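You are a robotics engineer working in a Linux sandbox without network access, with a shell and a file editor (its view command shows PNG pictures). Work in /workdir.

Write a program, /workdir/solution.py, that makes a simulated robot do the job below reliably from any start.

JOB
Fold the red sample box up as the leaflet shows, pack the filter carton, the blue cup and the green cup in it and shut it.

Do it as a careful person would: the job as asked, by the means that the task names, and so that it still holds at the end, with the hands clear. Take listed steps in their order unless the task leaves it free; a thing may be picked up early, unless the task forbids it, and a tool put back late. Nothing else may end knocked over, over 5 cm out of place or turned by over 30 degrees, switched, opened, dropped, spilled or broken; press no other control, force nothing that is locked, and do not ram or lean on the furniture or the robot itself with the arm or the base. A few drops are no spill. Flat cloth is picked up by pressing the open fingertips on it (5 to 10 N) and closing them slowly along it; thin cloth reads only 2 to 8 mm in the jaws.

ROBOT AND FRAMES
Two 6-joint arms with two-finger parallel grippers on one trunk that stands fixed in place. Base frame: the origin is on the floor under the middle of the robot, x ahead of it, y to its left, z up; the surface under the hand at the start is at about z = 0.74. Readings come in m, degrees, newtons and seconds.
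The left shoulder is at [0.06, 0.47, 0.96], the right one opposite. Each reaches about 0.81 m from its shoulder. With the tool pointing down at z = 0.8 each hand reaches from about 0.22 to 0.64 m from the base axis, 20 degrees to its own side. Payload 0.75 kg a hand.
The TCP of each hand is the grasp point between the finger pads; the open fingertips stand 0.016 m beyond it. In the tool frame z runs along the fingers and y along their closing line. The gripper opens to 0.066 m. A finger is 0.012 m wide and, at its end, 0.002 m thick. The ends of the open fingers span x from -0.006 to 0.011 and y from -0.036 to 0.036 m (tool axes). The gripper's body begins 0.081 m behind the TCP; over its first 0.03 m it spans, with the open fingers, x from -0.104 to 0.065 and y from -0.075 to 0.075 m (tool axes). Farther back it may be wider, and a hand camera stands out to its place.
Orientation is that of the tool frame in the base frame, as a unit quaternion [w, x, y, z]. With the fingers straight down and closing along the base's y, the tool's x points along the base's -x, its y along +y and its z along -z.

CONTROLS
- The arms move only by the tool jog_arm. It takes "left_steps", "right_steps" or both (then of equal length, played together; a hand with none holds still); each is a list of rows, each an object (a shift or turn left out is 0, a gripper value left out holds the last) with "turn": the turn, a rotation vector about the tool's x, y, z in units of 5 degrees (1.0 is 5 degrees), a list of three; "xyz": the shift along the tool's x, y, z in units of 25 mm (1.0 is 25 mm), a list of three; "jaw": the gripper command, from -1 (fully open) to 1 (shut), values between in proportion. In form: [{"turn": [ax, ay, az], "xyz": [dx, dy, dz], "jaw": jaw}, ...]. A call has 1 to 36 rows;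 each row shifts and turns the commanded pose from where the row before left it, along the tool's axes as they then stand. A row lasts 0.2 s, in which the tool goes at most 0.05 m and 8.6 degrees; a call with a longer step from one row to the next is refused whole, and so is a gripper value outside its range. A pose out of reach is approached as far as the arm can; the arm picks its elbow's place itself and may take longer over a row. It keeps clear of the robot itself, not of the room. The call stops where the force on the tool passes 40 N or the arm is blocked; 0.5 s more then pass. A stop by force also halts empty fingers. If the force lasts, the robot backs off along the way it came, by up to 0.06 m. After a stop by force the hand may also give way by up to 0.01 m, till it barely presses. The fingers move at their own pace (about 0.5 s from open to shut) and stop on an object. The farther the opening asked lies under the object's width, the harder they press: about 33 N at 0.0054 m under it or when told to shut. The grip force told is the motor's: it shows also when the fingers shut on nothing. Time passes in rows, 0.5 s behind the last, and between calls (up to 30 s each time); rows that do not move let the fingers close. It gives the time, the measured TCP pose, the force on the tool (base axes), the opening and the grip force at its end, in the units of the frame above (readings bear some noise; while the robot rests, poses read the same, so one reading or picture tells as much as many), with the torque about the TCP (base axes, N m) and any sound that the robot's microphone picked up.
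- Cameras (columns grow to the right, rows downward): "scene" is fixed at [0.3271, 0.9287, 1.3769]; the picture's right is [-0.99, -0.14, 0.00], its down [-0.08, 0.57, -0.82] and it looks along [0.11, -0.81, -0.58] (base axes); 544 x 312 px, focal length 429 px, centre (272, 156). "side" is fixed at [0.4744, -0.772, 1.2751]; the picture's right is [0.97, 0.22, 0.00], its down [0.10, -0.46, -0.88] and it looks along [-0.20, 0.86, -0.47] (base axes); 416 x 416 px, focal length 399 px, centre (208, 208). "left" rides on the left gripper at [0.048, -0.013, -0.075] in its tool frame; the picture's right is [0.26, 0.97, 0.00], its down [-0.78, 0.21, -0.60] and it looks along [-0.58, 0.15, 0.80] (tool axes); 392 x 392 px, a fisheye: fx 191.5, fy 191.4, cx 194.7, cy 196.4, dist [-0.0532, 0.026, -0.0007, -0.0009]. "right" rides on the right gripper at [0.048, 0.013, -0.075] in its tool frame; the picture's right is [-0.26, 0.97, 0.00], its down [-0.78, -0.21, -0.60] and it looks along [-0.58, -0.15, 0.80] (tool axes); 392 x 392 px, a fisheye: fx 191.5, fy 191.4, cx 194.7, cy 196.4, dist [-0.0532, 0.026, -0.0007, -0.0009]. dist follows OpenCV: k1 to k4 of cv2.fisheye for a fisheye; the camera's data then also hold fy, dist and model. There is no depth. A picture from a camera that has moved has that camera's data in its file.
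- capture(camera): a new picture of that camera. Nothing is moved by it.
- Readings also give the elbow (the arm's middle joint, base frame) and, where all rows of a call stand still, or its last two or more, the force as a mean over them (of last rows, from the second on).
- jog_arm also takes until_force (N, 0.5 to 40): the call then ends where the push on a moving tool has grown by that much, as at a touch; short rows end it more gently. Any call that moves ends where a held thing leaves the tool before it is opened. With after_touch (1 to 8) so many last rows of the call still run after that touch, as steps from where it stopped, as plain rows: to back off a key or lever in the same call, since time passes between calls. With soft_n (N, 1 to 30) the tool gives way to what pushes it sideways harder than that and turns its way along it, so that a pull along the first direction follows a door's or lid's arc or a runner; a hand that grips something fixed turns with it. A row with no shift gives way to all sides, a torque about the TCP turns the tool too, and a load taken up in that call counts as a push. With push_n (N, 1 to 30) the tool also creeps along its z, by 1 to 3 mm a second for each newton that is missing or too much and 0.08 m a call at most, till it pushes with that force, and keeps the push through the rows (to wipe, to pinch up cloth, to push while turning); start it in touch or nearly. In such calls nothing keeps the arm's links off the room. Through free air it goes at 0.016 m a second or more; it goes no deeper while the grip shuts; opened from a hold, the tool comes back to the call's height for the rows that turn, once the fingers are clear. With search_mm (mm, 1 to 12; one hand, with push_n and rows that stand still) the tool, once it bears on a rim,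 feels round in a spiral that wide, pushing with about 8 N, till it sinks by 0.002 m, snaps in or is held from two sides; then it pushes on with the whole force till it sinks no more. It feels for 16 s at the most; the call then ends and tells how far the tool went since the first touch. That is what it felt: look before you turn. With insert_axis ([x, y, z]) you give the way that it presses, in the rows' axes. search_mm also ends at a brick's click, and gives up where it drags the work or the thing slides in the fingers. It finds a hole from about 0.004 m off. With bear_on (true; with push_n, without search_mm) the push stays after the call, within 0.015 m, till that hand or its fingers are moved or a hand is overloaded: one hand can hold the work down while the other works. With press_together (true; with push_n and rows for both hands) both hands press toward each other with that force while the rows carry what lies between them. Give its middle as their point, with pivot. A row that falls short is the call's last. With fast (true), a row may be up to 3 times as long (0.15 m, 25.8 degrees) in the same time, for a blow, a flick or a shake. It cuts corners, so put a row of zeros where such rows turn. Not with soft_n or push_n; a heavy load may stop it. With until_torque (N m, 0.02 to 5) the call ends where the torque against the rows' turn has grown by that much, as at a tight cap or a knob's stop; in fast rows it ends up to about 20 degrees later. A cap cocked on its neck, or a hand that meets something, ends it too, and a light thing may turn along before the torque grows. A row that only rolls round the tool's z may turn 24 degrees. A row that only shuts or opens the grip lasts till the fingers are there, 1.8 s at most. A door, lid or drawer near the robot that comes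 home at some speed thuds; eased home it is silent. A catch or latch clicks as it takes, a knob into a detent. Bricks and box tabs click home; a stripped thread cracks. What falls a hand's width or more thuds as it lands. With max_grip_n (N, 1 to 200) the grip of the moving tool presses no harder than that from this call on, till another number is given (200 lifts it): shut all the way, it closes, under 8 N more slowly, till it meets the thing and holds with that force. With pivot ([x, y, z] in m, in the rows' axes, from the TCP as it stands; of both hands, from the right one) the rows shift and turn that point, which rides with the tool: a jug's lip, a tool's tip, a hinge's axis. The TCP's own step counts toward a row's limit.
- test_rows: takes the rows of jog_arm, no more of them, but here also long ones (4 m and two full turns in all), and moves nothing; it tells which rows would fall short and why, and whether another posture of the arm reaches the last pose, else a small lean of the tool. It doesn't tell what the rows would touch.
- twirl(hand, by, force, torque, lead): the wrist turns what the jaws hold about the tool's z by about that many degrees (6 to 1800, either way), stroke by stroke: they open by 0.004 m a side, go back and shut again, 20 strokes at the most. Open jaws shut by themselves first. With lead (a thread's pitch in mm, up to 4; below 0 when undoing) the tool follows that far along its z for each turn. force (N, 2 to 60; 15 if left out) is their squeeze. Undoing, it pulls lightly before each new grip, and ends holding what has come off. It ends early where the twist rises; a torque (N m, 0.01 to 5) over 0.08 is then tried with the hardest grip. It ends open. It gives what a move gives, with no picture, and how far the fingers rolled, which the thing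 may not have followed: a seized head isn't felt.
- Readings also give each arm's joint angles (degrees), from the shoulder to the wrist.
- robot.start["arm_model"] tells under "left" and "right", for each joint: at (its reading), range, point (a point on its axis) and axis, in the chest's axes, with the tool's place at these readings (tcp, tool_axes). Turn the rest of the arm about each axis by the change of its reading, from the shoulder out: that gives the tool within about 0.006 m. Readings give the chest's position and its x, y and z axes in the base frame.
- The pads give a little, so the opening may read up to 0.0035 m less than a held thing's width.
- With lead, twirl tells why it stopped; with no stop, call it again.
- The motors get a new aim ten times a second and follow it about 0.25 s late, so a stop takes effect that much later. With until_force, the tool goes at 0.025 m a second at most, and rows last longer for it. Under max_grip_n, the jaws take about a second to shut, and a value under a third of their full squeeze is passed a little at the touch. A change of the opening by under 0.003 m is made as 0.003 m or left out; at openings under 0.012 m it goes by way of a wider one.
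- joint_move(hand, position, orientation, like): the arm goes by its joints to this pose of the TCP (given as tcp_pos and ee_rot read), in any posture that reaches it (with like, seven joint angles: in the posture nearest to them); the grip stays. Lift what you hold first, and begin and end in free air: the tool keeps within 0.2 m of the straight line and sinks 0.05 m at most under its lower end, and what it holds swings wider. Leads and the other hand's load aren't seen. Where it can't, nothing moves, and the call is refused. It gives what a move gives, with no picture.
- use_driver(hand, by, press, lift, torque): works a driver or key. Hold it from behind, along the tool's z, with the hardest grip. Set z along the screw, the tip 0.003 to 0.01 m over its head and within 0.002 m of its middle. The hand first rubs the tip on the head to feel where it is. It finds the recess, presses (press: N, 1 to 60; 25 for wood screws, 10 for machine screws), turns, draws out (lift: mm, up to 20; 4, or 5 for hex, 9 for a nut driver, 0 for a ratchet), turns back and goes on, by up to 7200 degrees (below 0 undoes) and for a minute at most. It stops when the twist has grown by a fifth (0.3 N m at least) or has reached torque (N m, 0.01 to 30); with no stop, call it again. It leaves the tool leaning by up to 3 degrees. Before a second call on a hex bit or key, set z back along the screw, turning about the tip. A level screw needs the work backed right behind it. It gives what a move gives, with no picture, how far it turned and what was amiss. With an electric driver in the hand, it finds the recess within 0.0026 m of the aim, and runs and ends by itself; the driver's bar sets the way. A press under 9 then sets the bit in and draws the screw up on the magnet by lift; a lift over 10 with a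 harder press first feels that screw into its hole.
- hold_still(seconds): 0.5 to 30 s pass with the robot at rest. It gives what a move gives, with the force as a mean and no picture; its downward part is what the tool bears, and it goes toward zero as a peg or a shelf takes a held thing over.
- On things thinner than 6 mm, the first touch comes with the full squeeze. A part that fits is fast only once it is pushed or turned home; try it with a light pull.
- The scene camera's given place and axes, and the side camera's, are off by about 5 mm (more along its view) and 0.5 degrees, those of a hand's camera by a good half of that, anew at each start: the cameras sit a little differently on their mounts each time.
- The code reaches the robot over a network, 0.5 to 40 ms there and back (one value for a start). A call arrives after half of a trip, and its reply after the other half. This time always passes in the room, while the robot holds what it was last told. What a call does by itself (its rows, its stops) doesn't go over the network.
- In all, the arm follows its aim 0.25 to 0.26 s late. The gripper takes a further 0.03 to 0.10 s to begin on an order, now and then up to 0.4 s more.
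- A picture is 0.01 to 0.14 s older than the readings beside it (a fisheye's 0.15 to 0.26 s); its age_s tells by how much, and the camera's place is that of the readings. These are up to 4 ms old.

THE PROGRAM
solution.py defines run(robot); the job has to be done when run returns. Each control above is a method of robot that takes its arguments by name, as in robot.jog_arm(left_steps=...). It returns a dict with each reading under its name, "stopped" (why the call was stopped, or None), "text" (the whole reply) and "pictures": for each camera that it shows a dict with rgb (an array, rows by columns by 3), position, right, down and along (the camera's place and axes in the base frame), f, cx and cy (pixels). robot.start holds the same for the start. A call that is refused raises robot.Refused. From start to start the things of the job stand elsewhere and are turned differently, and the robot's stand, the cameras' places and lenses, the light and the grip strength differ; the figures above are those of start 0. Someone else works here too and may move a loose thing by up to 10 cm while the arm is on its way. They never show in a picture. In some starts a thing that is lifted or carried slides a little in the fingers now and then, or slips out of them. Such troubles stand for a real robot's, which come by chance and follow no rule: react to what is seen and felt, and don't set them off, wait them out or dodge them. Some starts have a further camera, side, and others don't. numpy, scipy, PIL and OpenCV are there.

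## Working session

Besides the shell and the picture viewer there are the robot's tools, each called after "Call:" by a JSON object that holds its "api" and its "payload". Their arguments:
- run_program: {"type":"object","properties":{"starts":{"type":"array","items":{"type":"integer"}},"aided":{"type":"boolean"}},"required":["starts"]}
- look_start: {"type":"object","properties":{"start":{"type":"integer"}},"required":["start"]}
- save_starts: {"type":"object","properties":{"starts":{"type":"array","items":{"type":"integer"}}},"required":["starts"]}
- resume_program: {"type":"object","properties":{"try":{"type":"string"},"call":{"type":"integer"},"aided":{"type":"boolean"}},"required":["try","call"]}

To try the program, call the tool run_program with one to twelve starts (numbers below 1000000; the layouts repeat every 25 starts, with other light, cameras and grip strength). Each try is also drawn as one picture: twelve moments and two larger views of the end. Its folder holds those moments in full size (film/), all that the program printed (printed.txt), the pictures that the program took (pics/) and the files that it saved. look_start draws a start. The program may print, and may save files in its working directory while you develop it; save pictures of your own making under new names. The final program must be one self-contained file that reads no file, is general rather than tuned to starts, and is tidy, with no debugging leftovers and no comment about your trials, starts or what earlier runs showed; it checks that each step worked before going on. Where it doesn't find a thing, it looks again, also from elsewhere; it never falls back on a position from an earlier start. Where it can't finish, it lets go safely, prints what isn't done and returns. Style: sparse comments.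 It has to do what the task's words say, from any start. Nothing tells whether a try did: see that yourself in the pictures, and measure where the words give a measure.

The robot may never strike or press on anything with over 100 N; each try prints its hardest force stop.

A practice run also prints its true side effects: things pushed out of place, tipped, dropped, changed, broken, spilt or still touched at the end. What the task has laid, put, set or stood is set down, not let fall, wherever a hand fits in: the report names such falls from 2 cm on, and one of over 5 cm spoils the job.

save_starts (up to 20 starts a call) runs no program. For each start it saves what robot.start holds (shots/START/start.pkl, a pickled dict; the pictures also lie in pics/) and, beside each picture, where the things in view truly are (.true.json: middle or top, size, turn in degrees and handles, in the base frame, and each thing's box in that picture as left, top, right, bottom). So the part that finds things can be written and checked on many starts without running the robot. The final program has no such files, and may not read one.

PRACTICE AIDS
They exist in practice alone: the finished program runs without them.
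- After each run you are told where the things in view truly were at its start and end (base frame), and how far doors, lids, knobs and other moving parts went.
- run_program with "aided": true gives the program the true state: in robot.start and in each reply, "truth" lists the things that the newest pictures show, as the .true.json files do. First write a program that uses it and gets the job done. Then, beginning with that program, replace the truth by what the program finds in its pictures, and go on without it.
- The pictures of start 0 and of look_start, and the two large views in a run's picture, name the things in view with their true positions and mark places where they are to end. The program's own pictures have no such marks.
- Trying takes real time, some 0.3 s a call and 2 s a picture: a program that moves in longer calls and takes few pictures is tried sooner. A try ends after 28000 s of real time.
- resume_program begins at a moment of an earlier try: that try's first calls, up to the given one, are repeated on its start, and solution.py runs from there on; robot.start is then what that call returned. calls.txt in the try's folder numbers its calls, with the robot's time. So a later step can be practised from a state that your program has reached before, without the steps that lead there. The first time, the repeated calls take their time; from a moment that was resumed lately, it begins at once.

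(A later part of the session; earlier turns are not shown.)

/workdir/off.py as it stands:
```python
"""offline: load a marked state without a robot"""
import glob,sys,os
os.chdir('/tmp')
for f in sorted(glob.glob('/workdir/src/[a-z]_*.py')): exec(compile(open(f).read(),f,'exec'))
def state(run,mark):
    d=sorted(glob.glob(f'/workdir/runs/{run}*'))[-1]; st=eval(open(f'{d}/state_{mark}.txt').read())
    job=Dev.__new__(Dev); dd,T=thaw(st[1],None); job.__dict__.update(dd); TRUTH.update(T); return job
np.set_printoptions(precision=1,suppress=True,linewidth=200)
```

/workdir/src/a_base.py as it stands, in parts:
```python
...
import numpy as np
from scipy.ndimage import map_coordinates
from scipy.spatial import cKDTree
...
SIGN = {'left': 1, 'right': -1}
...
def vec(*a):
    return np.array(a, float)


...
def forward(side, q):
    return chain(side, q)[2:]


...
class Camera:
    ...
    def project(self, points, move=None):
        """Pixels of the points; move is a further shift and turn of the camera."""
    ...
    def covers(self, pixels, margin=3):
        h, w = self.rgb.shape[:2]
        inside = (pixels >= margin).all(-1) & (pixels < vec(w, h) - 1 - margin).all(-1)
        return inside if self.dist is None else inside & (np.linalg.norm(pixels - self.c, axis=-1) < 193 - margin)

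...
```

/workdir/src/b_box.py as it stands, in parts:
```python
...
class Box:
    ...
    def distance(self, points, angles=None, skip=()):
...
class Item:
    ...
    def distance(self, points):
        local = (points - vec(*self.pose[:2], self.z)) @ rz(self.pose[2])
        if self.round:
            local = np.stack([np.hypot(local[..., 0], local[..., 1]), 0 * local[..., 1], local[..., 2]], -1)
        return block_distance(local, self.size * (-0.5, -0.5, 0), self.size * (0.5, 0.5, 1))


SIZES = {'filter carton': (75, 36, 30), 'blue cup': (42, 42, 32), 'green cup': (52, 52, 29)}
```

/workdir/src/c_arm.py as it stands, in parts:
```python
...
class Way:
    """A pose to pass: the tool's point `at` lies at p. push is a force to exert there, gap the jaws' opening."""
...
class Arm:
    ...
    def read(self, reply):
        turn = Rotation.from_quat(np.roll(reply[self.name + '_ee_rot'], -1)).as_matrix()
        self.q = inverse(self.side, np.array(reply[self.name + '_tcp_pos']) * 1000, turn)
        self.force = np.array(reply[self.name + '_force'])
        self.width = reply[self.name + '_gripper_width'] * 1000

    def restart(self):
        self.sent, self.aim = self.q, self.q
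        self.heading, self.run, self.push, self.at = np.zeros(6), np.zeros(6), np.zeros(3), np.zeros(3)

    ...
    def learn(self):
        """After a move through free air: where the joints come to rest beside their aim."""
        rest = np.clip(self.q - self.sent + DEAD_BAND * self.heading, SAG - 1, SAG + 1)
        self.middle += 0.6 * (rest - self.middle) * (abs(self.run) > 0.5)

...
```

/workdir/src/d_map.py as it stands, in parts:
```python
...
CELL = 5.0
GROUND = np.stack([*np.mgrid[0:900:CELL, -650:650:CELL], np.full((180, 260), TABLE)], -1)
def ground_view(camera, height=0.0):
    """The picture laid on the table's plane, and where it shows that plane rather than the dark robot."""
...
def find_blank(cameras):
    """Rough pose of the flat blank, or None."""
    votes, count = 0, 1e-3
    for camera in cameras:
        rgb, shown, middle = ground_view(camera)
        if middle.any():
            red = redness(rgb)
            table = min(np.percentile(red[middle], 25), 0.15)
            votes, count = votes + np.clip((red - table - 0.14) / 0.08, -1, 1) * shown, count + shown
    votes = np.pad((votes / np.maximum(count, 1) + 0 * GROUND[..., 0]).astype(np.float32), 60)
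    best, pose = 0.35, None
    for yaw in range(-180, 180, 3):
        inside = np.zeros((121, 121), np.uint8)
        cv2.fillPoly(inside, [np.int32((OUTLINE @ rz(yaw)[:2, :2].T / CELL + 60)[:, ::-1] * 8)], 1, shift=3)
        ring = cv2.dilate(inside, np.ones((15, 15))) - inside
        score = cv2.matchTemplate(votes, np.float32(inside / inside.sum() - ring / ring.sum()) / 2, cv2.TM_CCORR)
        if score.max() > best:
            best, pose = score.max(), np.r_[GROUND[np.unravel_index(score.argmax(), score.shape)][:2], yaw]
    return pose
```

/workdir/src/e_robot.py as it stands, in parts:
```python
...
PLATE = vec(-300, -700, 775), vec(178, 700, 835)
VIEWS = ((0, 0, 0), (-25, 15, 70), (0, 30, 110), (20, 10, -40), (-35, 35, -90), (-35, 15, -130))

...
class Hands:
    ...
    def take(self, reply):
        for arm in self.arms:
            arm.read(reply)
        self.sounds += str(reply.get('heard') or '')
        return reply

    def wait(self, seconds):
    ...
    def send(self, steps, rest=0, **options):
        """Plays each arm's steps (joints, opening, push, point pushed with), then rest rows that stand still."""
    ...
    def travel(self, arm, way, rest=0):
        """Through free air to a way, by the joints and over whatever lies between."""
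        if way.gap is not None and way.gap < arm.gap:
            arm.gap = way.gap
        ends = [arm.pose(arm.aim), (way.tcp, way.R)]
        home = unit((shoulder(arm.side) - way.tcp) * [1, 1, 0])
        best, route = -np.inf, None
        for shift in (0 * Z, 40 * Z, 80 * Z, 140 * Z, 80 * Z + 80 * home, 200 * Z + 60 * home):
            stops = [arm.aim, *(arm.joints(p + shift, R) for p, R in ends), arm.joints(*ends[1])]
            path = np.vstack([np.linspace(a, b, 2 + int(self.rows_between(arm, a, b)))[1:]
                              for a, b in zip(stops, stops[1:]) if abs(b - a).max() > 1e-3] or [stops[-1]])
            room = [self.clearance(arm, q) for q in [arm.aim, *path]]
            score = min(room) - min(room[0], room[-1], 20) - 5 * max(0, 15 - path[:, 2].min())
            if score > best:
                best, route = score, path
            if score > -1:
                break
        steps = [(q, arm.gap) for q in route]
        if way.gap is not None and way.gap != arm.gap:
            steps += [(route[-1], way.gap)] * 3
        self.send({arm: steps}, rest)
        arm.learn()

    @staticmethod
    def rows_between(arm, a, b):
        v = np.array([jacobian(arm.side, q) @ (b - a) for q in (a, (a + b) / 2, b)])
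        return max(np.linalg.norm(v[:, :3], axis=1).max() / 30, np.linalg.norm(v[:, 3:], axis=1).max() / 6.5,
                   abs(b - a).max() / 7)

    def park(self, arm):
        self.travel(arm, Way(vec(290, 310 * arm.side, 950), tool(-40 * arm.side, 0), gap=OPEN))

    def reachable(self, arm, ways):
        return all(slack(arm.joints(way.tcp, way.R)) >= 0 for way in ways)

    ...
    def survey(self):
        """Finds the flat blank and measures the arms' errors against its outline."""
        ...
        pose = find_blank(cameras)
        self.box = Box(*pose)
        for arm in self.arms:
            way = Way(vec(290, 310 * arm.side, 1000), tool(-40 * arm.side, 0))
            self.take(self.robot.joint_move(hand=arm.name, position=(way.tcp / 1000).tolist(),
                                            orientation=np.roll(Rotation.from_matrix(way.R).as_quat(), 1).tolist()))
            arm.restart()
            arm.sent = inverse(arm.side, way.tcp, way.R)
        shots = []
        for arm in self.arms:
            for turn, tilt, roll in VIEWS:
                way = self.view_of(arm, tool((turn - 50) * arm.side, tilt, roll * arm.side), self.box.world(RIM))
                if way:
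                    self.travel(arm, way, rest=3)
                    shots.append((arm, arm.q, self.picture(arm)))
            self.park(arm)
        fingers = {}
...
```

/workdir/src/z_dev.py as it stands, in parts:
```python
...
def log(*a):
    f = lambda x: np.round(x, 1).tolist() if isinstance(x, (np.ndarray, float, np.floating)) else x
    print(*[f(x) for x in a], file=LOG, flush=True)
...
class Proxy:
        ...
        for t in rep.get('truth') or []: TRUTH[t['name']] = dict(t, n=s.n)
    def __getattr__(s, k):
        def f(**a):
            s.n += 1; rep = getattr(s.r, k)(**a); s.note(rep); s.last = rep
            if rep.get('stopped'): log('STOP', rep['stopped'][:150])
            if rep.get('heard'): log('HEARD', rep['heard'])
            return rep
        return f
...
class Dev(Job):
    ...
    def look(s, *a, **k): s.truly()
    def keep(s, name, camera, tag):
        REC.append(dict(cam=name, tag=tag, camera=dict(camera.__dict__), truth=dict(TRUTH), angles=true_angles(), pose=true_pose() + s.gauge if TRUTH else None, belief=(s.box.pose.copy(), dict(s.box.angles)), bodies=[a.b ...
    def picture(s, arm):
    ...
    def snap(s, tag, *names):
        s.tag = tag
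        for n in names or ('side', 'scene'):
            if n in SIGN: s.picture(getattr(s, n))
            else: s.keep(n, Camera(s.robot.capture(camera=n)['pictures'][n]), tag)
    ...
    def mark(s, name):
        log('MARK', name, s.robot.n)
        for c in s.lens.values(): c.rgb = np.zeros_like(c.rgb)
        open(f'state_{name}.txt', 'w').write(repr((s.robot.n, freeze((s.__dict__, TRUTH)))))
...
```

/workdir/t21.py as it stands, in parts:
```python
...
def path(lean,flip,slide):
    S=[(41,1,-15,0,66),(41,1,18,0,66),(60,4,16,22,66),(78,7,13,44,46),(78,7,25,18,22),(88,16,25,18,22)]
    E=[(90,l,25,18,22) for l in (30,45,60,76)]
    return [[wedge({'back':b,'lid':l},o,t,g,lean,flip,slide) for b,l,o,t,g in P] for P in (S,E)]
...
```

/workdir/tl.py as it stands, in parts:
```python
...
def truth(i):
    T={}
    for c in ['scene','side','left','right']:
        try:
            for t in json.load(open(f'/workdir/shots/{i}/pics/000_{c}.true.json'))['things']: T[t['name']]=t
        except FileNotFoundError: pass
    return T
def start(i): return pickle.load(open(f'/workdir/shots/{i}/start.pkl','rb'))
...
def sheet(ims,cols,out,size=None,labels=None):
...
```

Call:
{"api": "resume_program", "payload": {"try": "017_start2", "call": 29}}

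```text
start 2: the program ran to its end; ended at 72 s after 3 calls; force stops 0; side effects: none; picture: runs/059_start2/film.png
truly, at the start (base frame, m): red sample box middle [0.388, -0.023, 0.741], turned -85.0 degrees; filter carton middle [0.5, 0.246, 0.755], turned 0.0 degrees; red sample box inside top [0.39, -0.023, 0.743], turned -85.0 degrees; blue cup middle [0.348, -0.228, 0.756], turned -110.0 degrees; green cup middle [0.498, -0.216, 0.754], turned 70.0 degrees; red sample box right side middle [0.399, -0.139, 0.741], turned to 0.0 degrees (shut 90.0, open 0.0); red sample box left side middle [0.378, 0.093, 0.741], turned to 0.0 degrees (shut 90.0, open 0.0); red sample box right back ear middle [0.486, -0.131, 0.741], turned to 0.0 degrees (shut 90.0, open 0.0); red sample box left front ear middle [0.289, 0.085, 0.741], turned to -0.0 degrees (shut 90.0, open 0.0); red sample box right front ear middle [0.309, -0.146, 0.741], turned to -0.0 degrees (shut 90.0, open 0.0); red sample box front wall middle [0.3, -0.031, 0.741], turned to -0.0 degrees (shut 90.0, open 0.0); red sample box left back ear middle [0.466, 0.1, 0.741], turned to 0.0 degrees (shut 90.0, open 0.0); red sample box wall top middle [0.272, -0.033, 0.741], turned to -0.0 degrees (shut 90.0, open 0.0); red sample box right lid wing middle [0.572, -0.112, 0.741], turned to 0.0 degrees (shut 90.0, open 0.0); red sample box inner wall middle [0.245, -0.035, 0.741], turned to -0.0 degrees (shut 90.0, open 0.0); red sample box back wall middle [0.477, -0.015, 0.741], turned to -0.0 degrees (shut 90.0, open 0.0)
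truly, at the end (base frame, m): red sample box middle [0.388, -0.023, 0.741], turned -85.0 degrees; filter carton middle [0.5, 0.246, 0.755], turned 0.0 degrees; red sample box inside top [0.39, -0.023, 0.743], turned -85.0 degrees; blue cup middle [0.348, -0.228, 0.756], turned -110.0 degrees; green cup middle [0.498, -0.216, 0.754], turned 70.0 degrees; red sample box right side middle [0.399, -0.139, 0.741], turned to 0.0 degrees (shut 90.0, open 0.0); red sample box right back ear middle [0.486, -0.131, 0.741], turned to 0.0 degrees (shut 90.0, open 0.0); red sample box right front ear middle [0.309, -0.146, 0.741], turned to -0.0 degrees (shut 90.0, open 0.0); red sample box left front ear middle [0.289, 0.085, 0.741], turned to -0.0 degrees (shut 90.0, open 0.0); red sample box left side middle [0.378, 0.093, 0.741], turned to 0.0 degrees (shut 90.0, open 0.0); red sample box right lid wing middle [0.572, -0.112, 0.741], turned to 0.0 degrees (shut 90.0, open 0.0); red sample box left back ear middle [0.466, 0.1, 0.741], turned to 0.0 degrees (shut 90.0, open 0.0); red sample box back wall middle [0.477, -0.015, 0.741], turned to -0.0 degrees (shut 90.0, open 0.0); red sample box front wall middle [0.3, -0.031, 0.741], turned to -0.0 degrees (shut 90.0, open 0.0); red sample box wall top middle [0.272, -0.033, 0.741], turned to -0.0 degrees (shut 90.0, open 0.0); red sample box inner wall middle [0.245, -0.035, 0.741], turned to -0.0 degrees (shut 90.0, open 0.0)
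truly, parts that move: red sample box right side turns from 90 (shut) to 0 (open) degrees: 0 at the start, 0 to 0 on the way, 0 at the end; red sample box left side turns from 90 (shut) to 0 (open) degrees: 0 at the start, 0 to 0 on the way, 0 at the end; red sample box right back ear turns from 90 (shut) to 0 (open) degrees: 0 at the start, 0 to 0 on the way, 0 at the end; red sample box left front ear turns from 90 (shut) to 0 (open) degrees: -0 at the start, -0 to -0 on the way, -0 at the end; red sample box right front ear turns from 90 (shut) to 0 (open) degrees: -0 at the start, -0 to -0 on the way, -0 at the end; red sample box front wall turns from 90 (shut) to 0 (open) degrees: -0 at the start, -0 to -0 on the way, -0 at the end; red sample box left back ear turns from 90 (shut) to 0 (open) degrees: 0 at the start, 0 to 0 on the way, 0 at the end; red sample box wall top turns from 90 (shut) to 0 (open) degrees: -0 at the start, -0 to -0 on the way, -0 at the end
```

```bash
cd /workdir && W=900 ./L
```

```text
a ['right_elbow', "right joints allow a turn about the tool's z of", 'chest position', 'chest axes', 'pictures']
['time_s: 64.2', "right joints allow a turn about the tool's z of: [150.0, -190.0]"]
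b ['right_elbow', "right joints allow a turn about the tool's z of", 'chest position', 'chest axes', 'pictures']
['time_s: 71.6', "right joints allow a turn about the tool's z of: [290.0, -50.0]"]
END 32 71.6 real 3
```

```bash
cd /workdir && python3 - <<'EOF'
s=open('src/e_robot.py').read()
s=s.replace('''        self.send({arm: steps}, rest)
        arm.learn()
''','''        self.send({arm: steps}, rest)
        if (abs(arm.q - arm.aim) > ASTRAY).any():
            self.align(arm, arm.aim)
        else:
            arm.learn()

    def align(self, arm, q):
        """Sets the arm's command anew: rows are relative, so one that fell short shifts all later ones."""
        p, R = forward(arm.side, q - arm.middle)
        self.take(self.robot.joint_move(hand=arm.name, position=(p / 1000).tolist(), like=arm.readings,
                                        orientation=np.roll(Rotation.from_matrix(R).as_quat(), 1).tolist()))
        arm.restart()
        arm.sent, arm.aim = q - arm.middle, q
''')
s=s.replace('''VIEWS = (''','''ASTRAY = vec(0.6, 1.3, 1.1, 1.2, 1.2, 1.2)
VIEWS = (''')
a=s.index("        for arm in self.arms:\n            way = Way(vec(290, 310 * arm.side, 1000)"); b=s.index("        shots = []")
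s=s[:a]+'''        for arm in self.arms:
            self.align(arm, arm.q)
            self.park(arm)
        self.snap('clear', *[n for n in self.robot.start['pictures'] if n not in SIGN])
'''+s[b:]
open('src/e_robot.py','w').write(s)
s=open('src/c_arm.py').read()
s=s.replace("        self.force = np.array(reply[self.name + '_force'])\n","        self.readings, self.force = reply[self.name + '_joint angles'], np.array(reply[self.name + '_force'])\n")
open('src/c_arm.py','w').write(s)
s=open('src/d_map.py').read()
s=s.replace("range(-180, 180, 3)","range(-90, 91, 3)")
open('src/d_map.py','w').write(s)
s=open('src/z_dev.py').read()
s=s.replace("def keep(s, name, camera, tag):\n        REC.append(dict(cam=name,","def keep(s, name, camera, tag):\n        REC.append(dict(q=[a.q for a in s.arms], cam=name,")
s=s.replace("    def __getattr__(s, k):\n        def f(**a):\n","    def __getattr__(s, k):\n        def f(**a):\n            if k == 'joint_move': log('align', a['hand'])\n")
open('src/z_dev.py','w').write(s)
EOF
cat > x2.py <<'EOF'
class Test(Dev):
    def test(s, stage):
        s.survey(); s.mark('cal')
EOF
cat > t23.py <<'EOF'
from off import *
sys.path.insert(0,'/workdir'); from tl import *
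for i in range(20):
    st=start(i); b=truth(i)['red sample box']
    p=find_blank([Camera(p) for p in st['pictures'].values()]); q=find_blank([Camera(p) for k,p in st['pictures'].items() if k!='side'])
    t=vec(b['centre'][0]*1000,b['centre'][1]*1000,b['yaw']+90)
    print(i,p-t,None if q is None else q-t,[np.round(np.array(st[n+'_tcp_pos'])*1000) for n in SIGN],[np.round(st[n+'_joint angles'][4:]) for n in SIGN])
EOF
python3 t23.py; ./mk x2.py
```

```text
0 [-2. -2.  1.] [ 3. -2. -2.] [array([418., 219., 978.]), array([ 270., -103., 1066.])] [array([ 0., 81., 35.]), array([ 0., 96., 60.])]
1 [2. 1. 1.] [2. 6. 1.] [array([287.,  -3., 996.]), array([ 387., -341., 1018.])] [array([ 0., 98., 64.]), array([ 0., 83., 21.])]
2 [12.  3.  1.] [12.  3.  1.] [array([ 341.,   91., 1036.]), array([ 439., -264., 1005.])] [array([ 0., 96., 53.]), array([-0., 85., 28.])]
3 [2. 7. 1.] [2. 2. 1.] [array([284., -47., 943.]), array([ 327., -353., 1043.])] [array([ 0., 98., 66.]), array([ 0., 86., 24.])]
4 [ 5. -5.  2.] [ 0. -5.  2.] [array([ 280.,   68., 1050.]), array([ 397., -335., 1057.])] [array([ 0., 97., 61.]), array([ 0., 90., 22.])]
5 [ -4. -13.   0.] [-4. -8.  0.] [array([ 284.,   54., 1058.]), array([ 435., -345., 1024.])] [array([  0., 101.,  62.]), array([-0., 86., 18.])]
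6 [2. 9. 0.] [2. 4. 0.] [array([400., 115., 965.]), array([ 363., -206., 1050.])] [array([ 0., 85., 46.]), array([ 0., 91., 41.])]
7 [-3. -9.  2.] [  2. -14.  -1.] [array([351.,   8., 966.]), array([ 329., -371., 1056.])] [array([ 0., 97., 57.]), array([ 0., 89., 20.])]
8 [ 2. -1. -1.] [-3.  4.  2.] [array([ 288.,   11., 1039.]), array([ 287., -348., 1054.])] [array([  0., 105.,  63.]), array([ 0., 89., 28.])]
9 [-1. -8.  1.] [ 4. -8.  1.] [array([352.,  -1., 975.]), array([ 429., -357.,  994.])] [array([  0., 103.,  58.]), array([-0., 80., 17.])]
10 [ -3. -11.  -2.] [ 2. -6. -2.] [array([287., -14., 943.]), array([ 322., -367., 1063.])] [array([ 0., 89., 64.]), array([-0., 90., 21.])]
11 [5. 3. 1.] [10.  8.  1.] [array([ 278.,   77., 1074.]), array([ 350., -226., 1040.])] [array([  0., 101.,  61.]), array([ 0., 88., 40.])]
12 [ 2. -8. -2.] [ -3. -18.   1.] [array([286., -33., 983.]), array([ 317., -418., 1043.])] [array([  0., 103.,  65.]), array([ 0., 87., 11.])]
13 [ 7. -4.  0.] [  7. -14.   0.] [array([344.,  79., 985.]), array([ 416., -360.,  999.])] [array([ 0., 87., 54.]), array([ 0., 80., 17.])]
14 [-2. -1.  3.] [-12. -11.   3.] [array([ 332.,  118., 1001.]), array([ 361., -209., 1018.])] [array([ 0., 86., 52.]), array([ 0., 85., 41.])]
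15 [  6. -15.   1.] [-4. -5.  1.] [array([285., -31., 943.]), array([ 346., -414., 1028.])] [array([ 0., 93., 65.]), array([-0., 84., 11.])]
16 [5. 7. 0.] [10.  2.  0.] [array([ 351.,   29., 1002.]), array([ 330., -333., 1064.])] [array([  0., 100.,  56.]), array([ 0., 90., 27.])]
17 [13.  9. -2.] [ 33.   9. -11.] [array([347.,  60., 997.]), array([ 410., -255.,  973.])] [array([ 0., 93., 55.]), array([ 0., 78., 31.])]
18 [ 9. -5.  0.] [9. 0. 0.] [array([286., -24., 943.]), array([ 289., -364., 1023.])] [array([ 0., 92., 65.]), array([ 0., 83., 25.])]
19 [ 7.  1. -2.] [12. -4. -2.] [array([286., -30., 943.]), array([ 365., -364.,  970.])] [array([ 0., 93., 65.]), array([-0., 73., 19.])]
```

```bash
cd /workdir && cat > t24.py <<'EOF'
from off import *
sys.path.insert(0,'/workdir'); from tl import *
ims=[]
for i in (1,7,8,10,14,17,19,13):
    st=start(i)
    for k,p in st['pictures'].items():
        c=Camera(p); rgb,shown,mid=ground_view(c); rgb=(rgb*c.covers(c.project(GROUND))[...,None]).astype(np.uint8)
        ims.append(np.ascontiguousarray(rgb[::-1,::-1]))
    if len(st['pictures'])<4: ims.append(ims[-1]*0)
sheet(ims,4,'/workdir/v/a.png',size=(260,180))
EOF
python3 t24.py
```

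```text
(no output)
```

View /workdir/v/a.png

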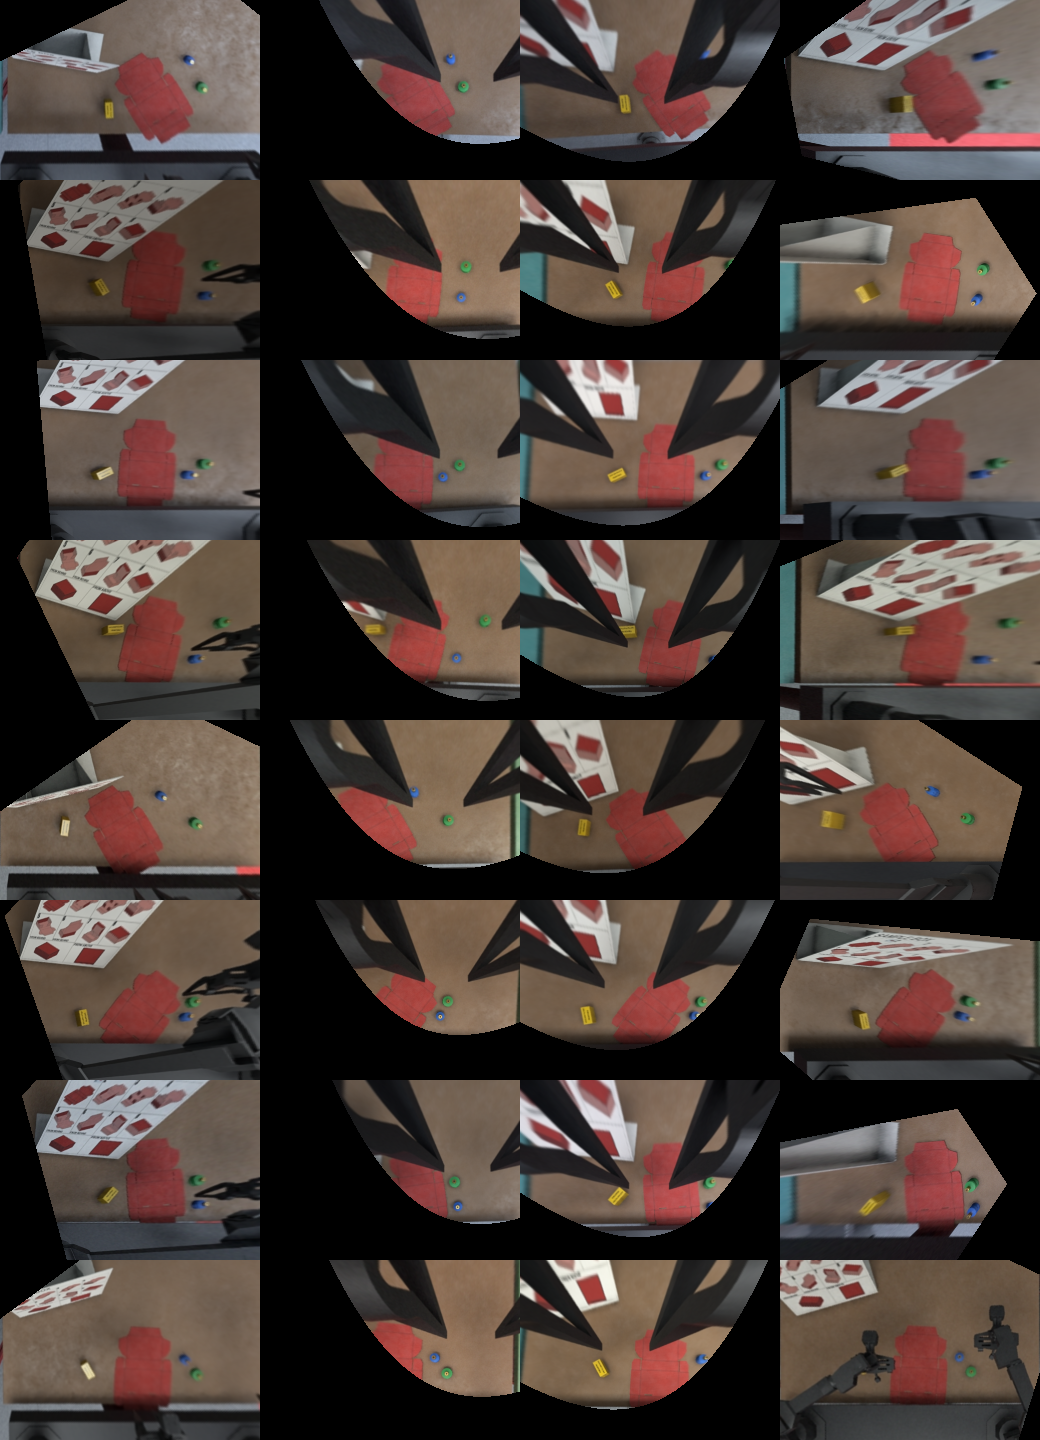

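```bash
cd /workdir && cat >> src/d_map.py <<'EOF'


def tints(rgb):
    """Red over green and green over blue, as logarithms."""
    f = np.log(rgb.astype(np.float32) + 8)
    return f[..., :2] - f[..., 1:]


def map_obstacles(cameras, box, items):
    """For each cell, the distance to whatever large thing no picture shows to be bare table."""
    beside = box.distance(GROUND)
    free = (beside < 12) | (GROUND[..., 0] < 290)
    for item in items:
        free |= item.distance(GROUND) < 20
    for camera in cameras:
        rgb, shown, _ = ground_view(camera)
        ring = shown & (beside > 20) & (beside < 120) & (GROUND[..., 0] > 260)
        if ring.sum() > 300:
            like = np.linalg.norm(tints(rgb) - np.median(tints(rgb)[ring], 0), axis=-1) < 0.09
            free |= binary_opening(like & shown, np.ones((4, 4)))
    patches = label(binary_opening(~free, np.ones((3, 3))))[0]
    return distance_transform_edt((patches == 0) | (np.bincount(patches.ravel()) < 400)[patches]) * CELL
EOF
sed -i 's/^from scipy.ndimage import map_coordinates/from scipy.ndimage import binary_opening, distance_transform_edt, label, map_coordinates/' src/a_base.py
cat > t24.py <<'EOF'
from off import *
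sys.path.insert(0,'/workdir'); from tl import *
ims=[]; maps={}
for i in range(20):
    st=start(i); T=truth(i); cams=[Camera(p) for k,p in st['pictures'].items() if k!='side' or len(sys.argv)>1]
    box=Box(*find_blank(cams)); items=[Item(n,s,vec(*T[n]['centre'][:2],0)*1000+T[n]['yaw']*Z) for n,s in SIZES.items()]
    m=maps[i]=map_obstacles(cams,box,items); rgb=ground_view(Camera(st['pictures']['left']))[0].copy()
    rgb[(m==0)]=rgb[m==0]//2+np.uint8([0,60,120]); rgb[::20]//=2; rgb[:,10::20]//=2
    ims.append(np.ascontiguousarray(rgb[::-1,::-1]))
sheet(ims,5,'/workdir/v/a.png',size=(325,225),labels=list(range(20))); pickle.dump(maps,open('/tmp/maps.pkl','wb'))
EOF
python3 t24.py 1
```

```text
(no output)
```

View /workdir/v/a.png

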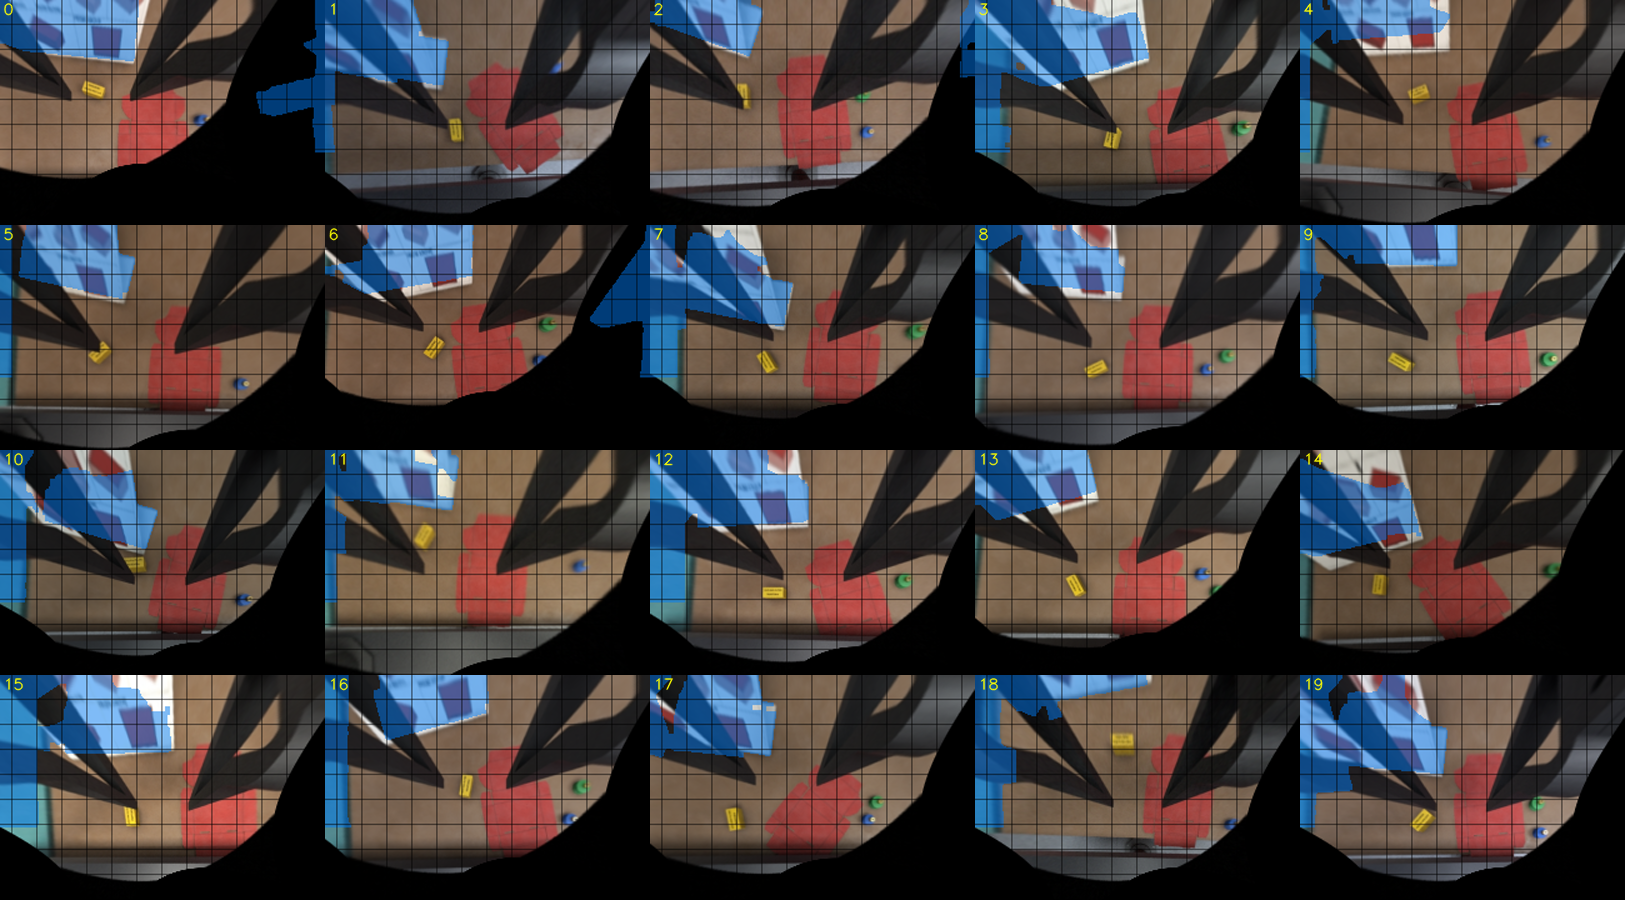

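```bash
cd /workdir && python3 - <<'EOF'
s=open('src/d_map.py').read()
s=s.replace('''    for camera in cameras:
        rgb, shown, _ = ground_view(camera)
        ring =''','''    near = np.zeros_like(free)
    for camera in sorted(cameras, key=lambda c: c.dist is None):
        rgb, shown, _ = ground_view(camera)
        ring =''').replace('''            free |= binary_opening(like & shown, np.ones((4, 4)))
''','''            free |= binary_opening(like & shown, np.ones((4, 4))) & ~(near & (camera.dist is None))
            near |= shown & (camera.dist is not None)
''')
open('src/d_map.py','w').write(s)
EOF
cat >> t24.py <<'EOF'
U=np.min(list(maps.values()),0)
for y in range(-150,500,50):
    j=int((y+650)/5); c=[(GROUND[np.argmax(m[:,j]==0),j,0] if (m[:,j]==0).any() else 999,i) for i,m in maps.items()]; print(y,sorted(c)[:5])
EOF
python3 t24.py 1 | sed 's/np.float64//g'
```

```text
-150 [(999, 0), (999, 1), (999, 2), (999, 3), (999, 4)]
-100 [(999, 0), (999, 1), (999, 2), (999, 3), (999, 4)]
-50 [((600.0), 15), ((655.0), 3), ((860.0), 18), (999, 0), (999, 1)]
0 [((590.0), 15), ((635.0), 3), ((735.0), 16), ((850.0), 18), (999, 0)]
50 [((545.0), 10), ((585.0), 12), ((585.0), 15), ((615.0), 3), ((695.0), 4)]
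100 [((490.0), 19), ((510.0), 7), ((515.0), 10), ((580.0), 15), ((585.0), 12)]
150 [((480.0), 7), ((495.0), 19), ((530.0), 10), ((575.0), 15), ((580.0), 12)]
200 [((505.0), 7), ((515.0), 19), ((530.0), 14), ((535.0), 1), ((535.0), 10)]
250 [((505.0), 3), ((510.0), 14), ((515.0), 7), ((520.0), 19), ((550.0), 1)]
300 [((495.0), 14), ((510.0), 10), ((510.0), 19), ((525.0), 7), ((535.0), 3)]
350 [((515.0), 19), ((530.0), 14), ((535.0), 7), ((545.0), 10), ((545.0), 15)]
400 [((520.0), 14), ((530.0), 19), ((545.0), 7), ((555.0), 1), ((560.0), 3)]
450 [((435.0), 19), ((440.0), 14), ((555.0), 7), ((575.0), 1), ((575.0), 3)]
```

View /workdir/v/a.png

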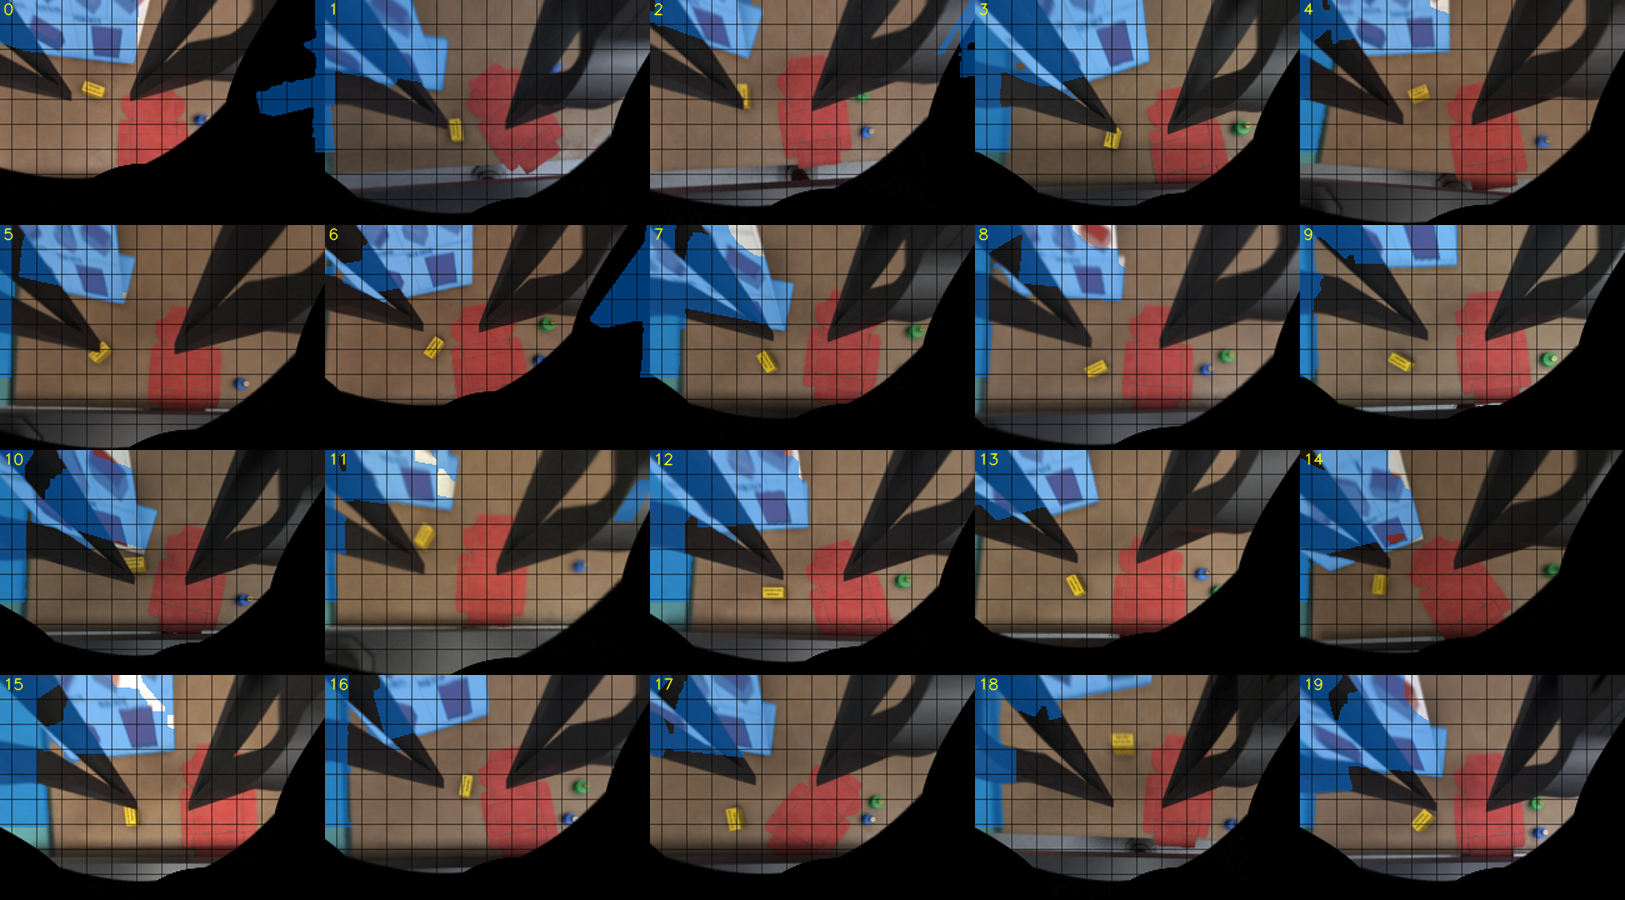

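```bash
cd /workdir && sed -n '/def pinching/,/def grip/p' runs/022*/solution.py; sed -n '/^class Test/,$p' runs/029*/solution.py; sed -n '/^class Test/,$p' runs/042*/solution.py;  sed -n '/^class Test/,$p' runs/043*/solution.py
```

```text
    def pinching(self, name, angles, reach, slide, end, flip, gap):
        """The way in which the jaws straddle a panel, pointing along its crease from one end."""
        turn, way = self.box.frames(angles)[name][0], PANELS[name][2]
        x, z = turn @ way * flip, turn @ abs(np.cross(way, Z)) * -end
        return Way(self.box.point(name, reach, slide * end, 0, angles), np.c_[x, np.cross(z, x), z], tip(0, 0), gap=gap)

    def grip(self, arms, gap):
class Test(Dev):
    def test(s, stage):
        arm, other = s.left, s.right; sd = arm.side; s.look()
        s.get_under(arm, (-145, 74*sd), 272, 4.5); s.say('under', arm)
        s.hold(other, s.best_hold(other, [(x, -y*sd) for x in (10, 25) for y in (25, 40)], s.raising(arm)[::2] + s.rolling(arm)[::2]), 20); s.say('hold', other); s.look()
        s.move({arm: s.raising(arm)}, 5); s.say('up', arm, other); s.mark('raised')
        for i, w in enumerate(s.rolling(arm)):
            s.move({arm: [w], other: [other.holding.shifted(0, -20*Z - 0.7*w.push*(i<6)*(1,1,0))]}, 5); s.say(i, arm, other)
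            if i in (4, 8, 11, 13): s.snap(i, 'side')
        s.mark('rolled')
        s.grip([arm], 0); s.say('squeeze', arm); s.wait(2); s.say('squeeze', arm); log(s.sounds); s.snap('end', 'side', 'left')
        s.grip([arm], OPEN); s.say('open'); s.snap('open', 'side', 'left')
class Test(Dev):
    def test(s, stage):
        arm, other = s.left, s.right; sd = arm.side; s.robot.n = 259; s.take(s.robot.start); s.look()
        def say(t, *a): log(t, 'w', s.robot.last['left_gripper_width'], s.robot.last['left_gripper_force'], s.robot.last['right_force'], {abbr(k): v for k, v in true_angles().items() if k in ('top', 'inner', 'front', ('side', 1), ('side', -1))}, [k for k in s.robot.last if 'sound' in k or 'hear' in k], 'click' in s.robot.last['text'])
        for f in (9, 11, 13, 15, 18, 22, 27, 200):
            s.take(s.robot.jog_arm(left_steps=[{'jaw': 1}]*4, max_grip_n=f)); say(f)
        log(s.robot.last['text'][:700])
        s.snap('pressed', 'side', 'left')
        s.take(s.robot.jog_arm(left_steps=[{'jaw': 0.3}]*4)); say('open')
        s.take(s.robot.jog_arm(right_steps=[{'xyz': [0, 0, -0.5]}]*4)); say('off')
        s.snap('open', 'side', 'left')
class Test(Dev):
    def test(s, stage):
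        arm, other = s.left, s.right; sd = arm.side; s.look()
        def say(t, *a): s.say(t, *a); log('   grip', s.robot.last['left_gripper_force'], {abbr(k): v for k, v in true_angles().items() if k in ('top', 'inner', 'front')})
        def here(arm, at): return Way(arm.where(at), arm.pose(arm.aim)[1], at, gap=arm.gap)
        s.move({arm: s.rolling(arm, -1, 36, ((90, 92, 38, 2, 42, -4),))}, 4); say('back', arm)
        s.move({arm: s.rolling(arm, -1, 44, ((90, 92, 38, 2, 46, -3),))}, 4); s.settle(arm); say('back', arm)
        for w in s.rolling(arm, -1, 43, ((90, 95, 42, 0, 43, 3), (90, 95, 50, 0, 38, 3), (90, 95, 58, 0, 33, 3), (90, 95, 64, 0, 28, 3))):
            s.move({arm: [w]}, 4); say('down', arm)
        s.mark('deep')
        z = 9
        def at(t, w): return Way(s.box.world(-65.6, 44, z), s.turned(0, t, -90), tip(1, w), gap=0)
        s.grip(arm, 0); say('shut', arm)
        for i in range(4):
            for t in (7, -2):
                s.move({arm: [at(t, arm.width)]}, rest=2); say(t, arm)
        s.snap('pressed', 'side', 'left')
        s.grip(arm, 25); say('open'); s.move({arm: [here(arm, tip(0, 0)).shifted(60*Z)]}); say('out'); s.snap('open', 'side', 'left')
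```

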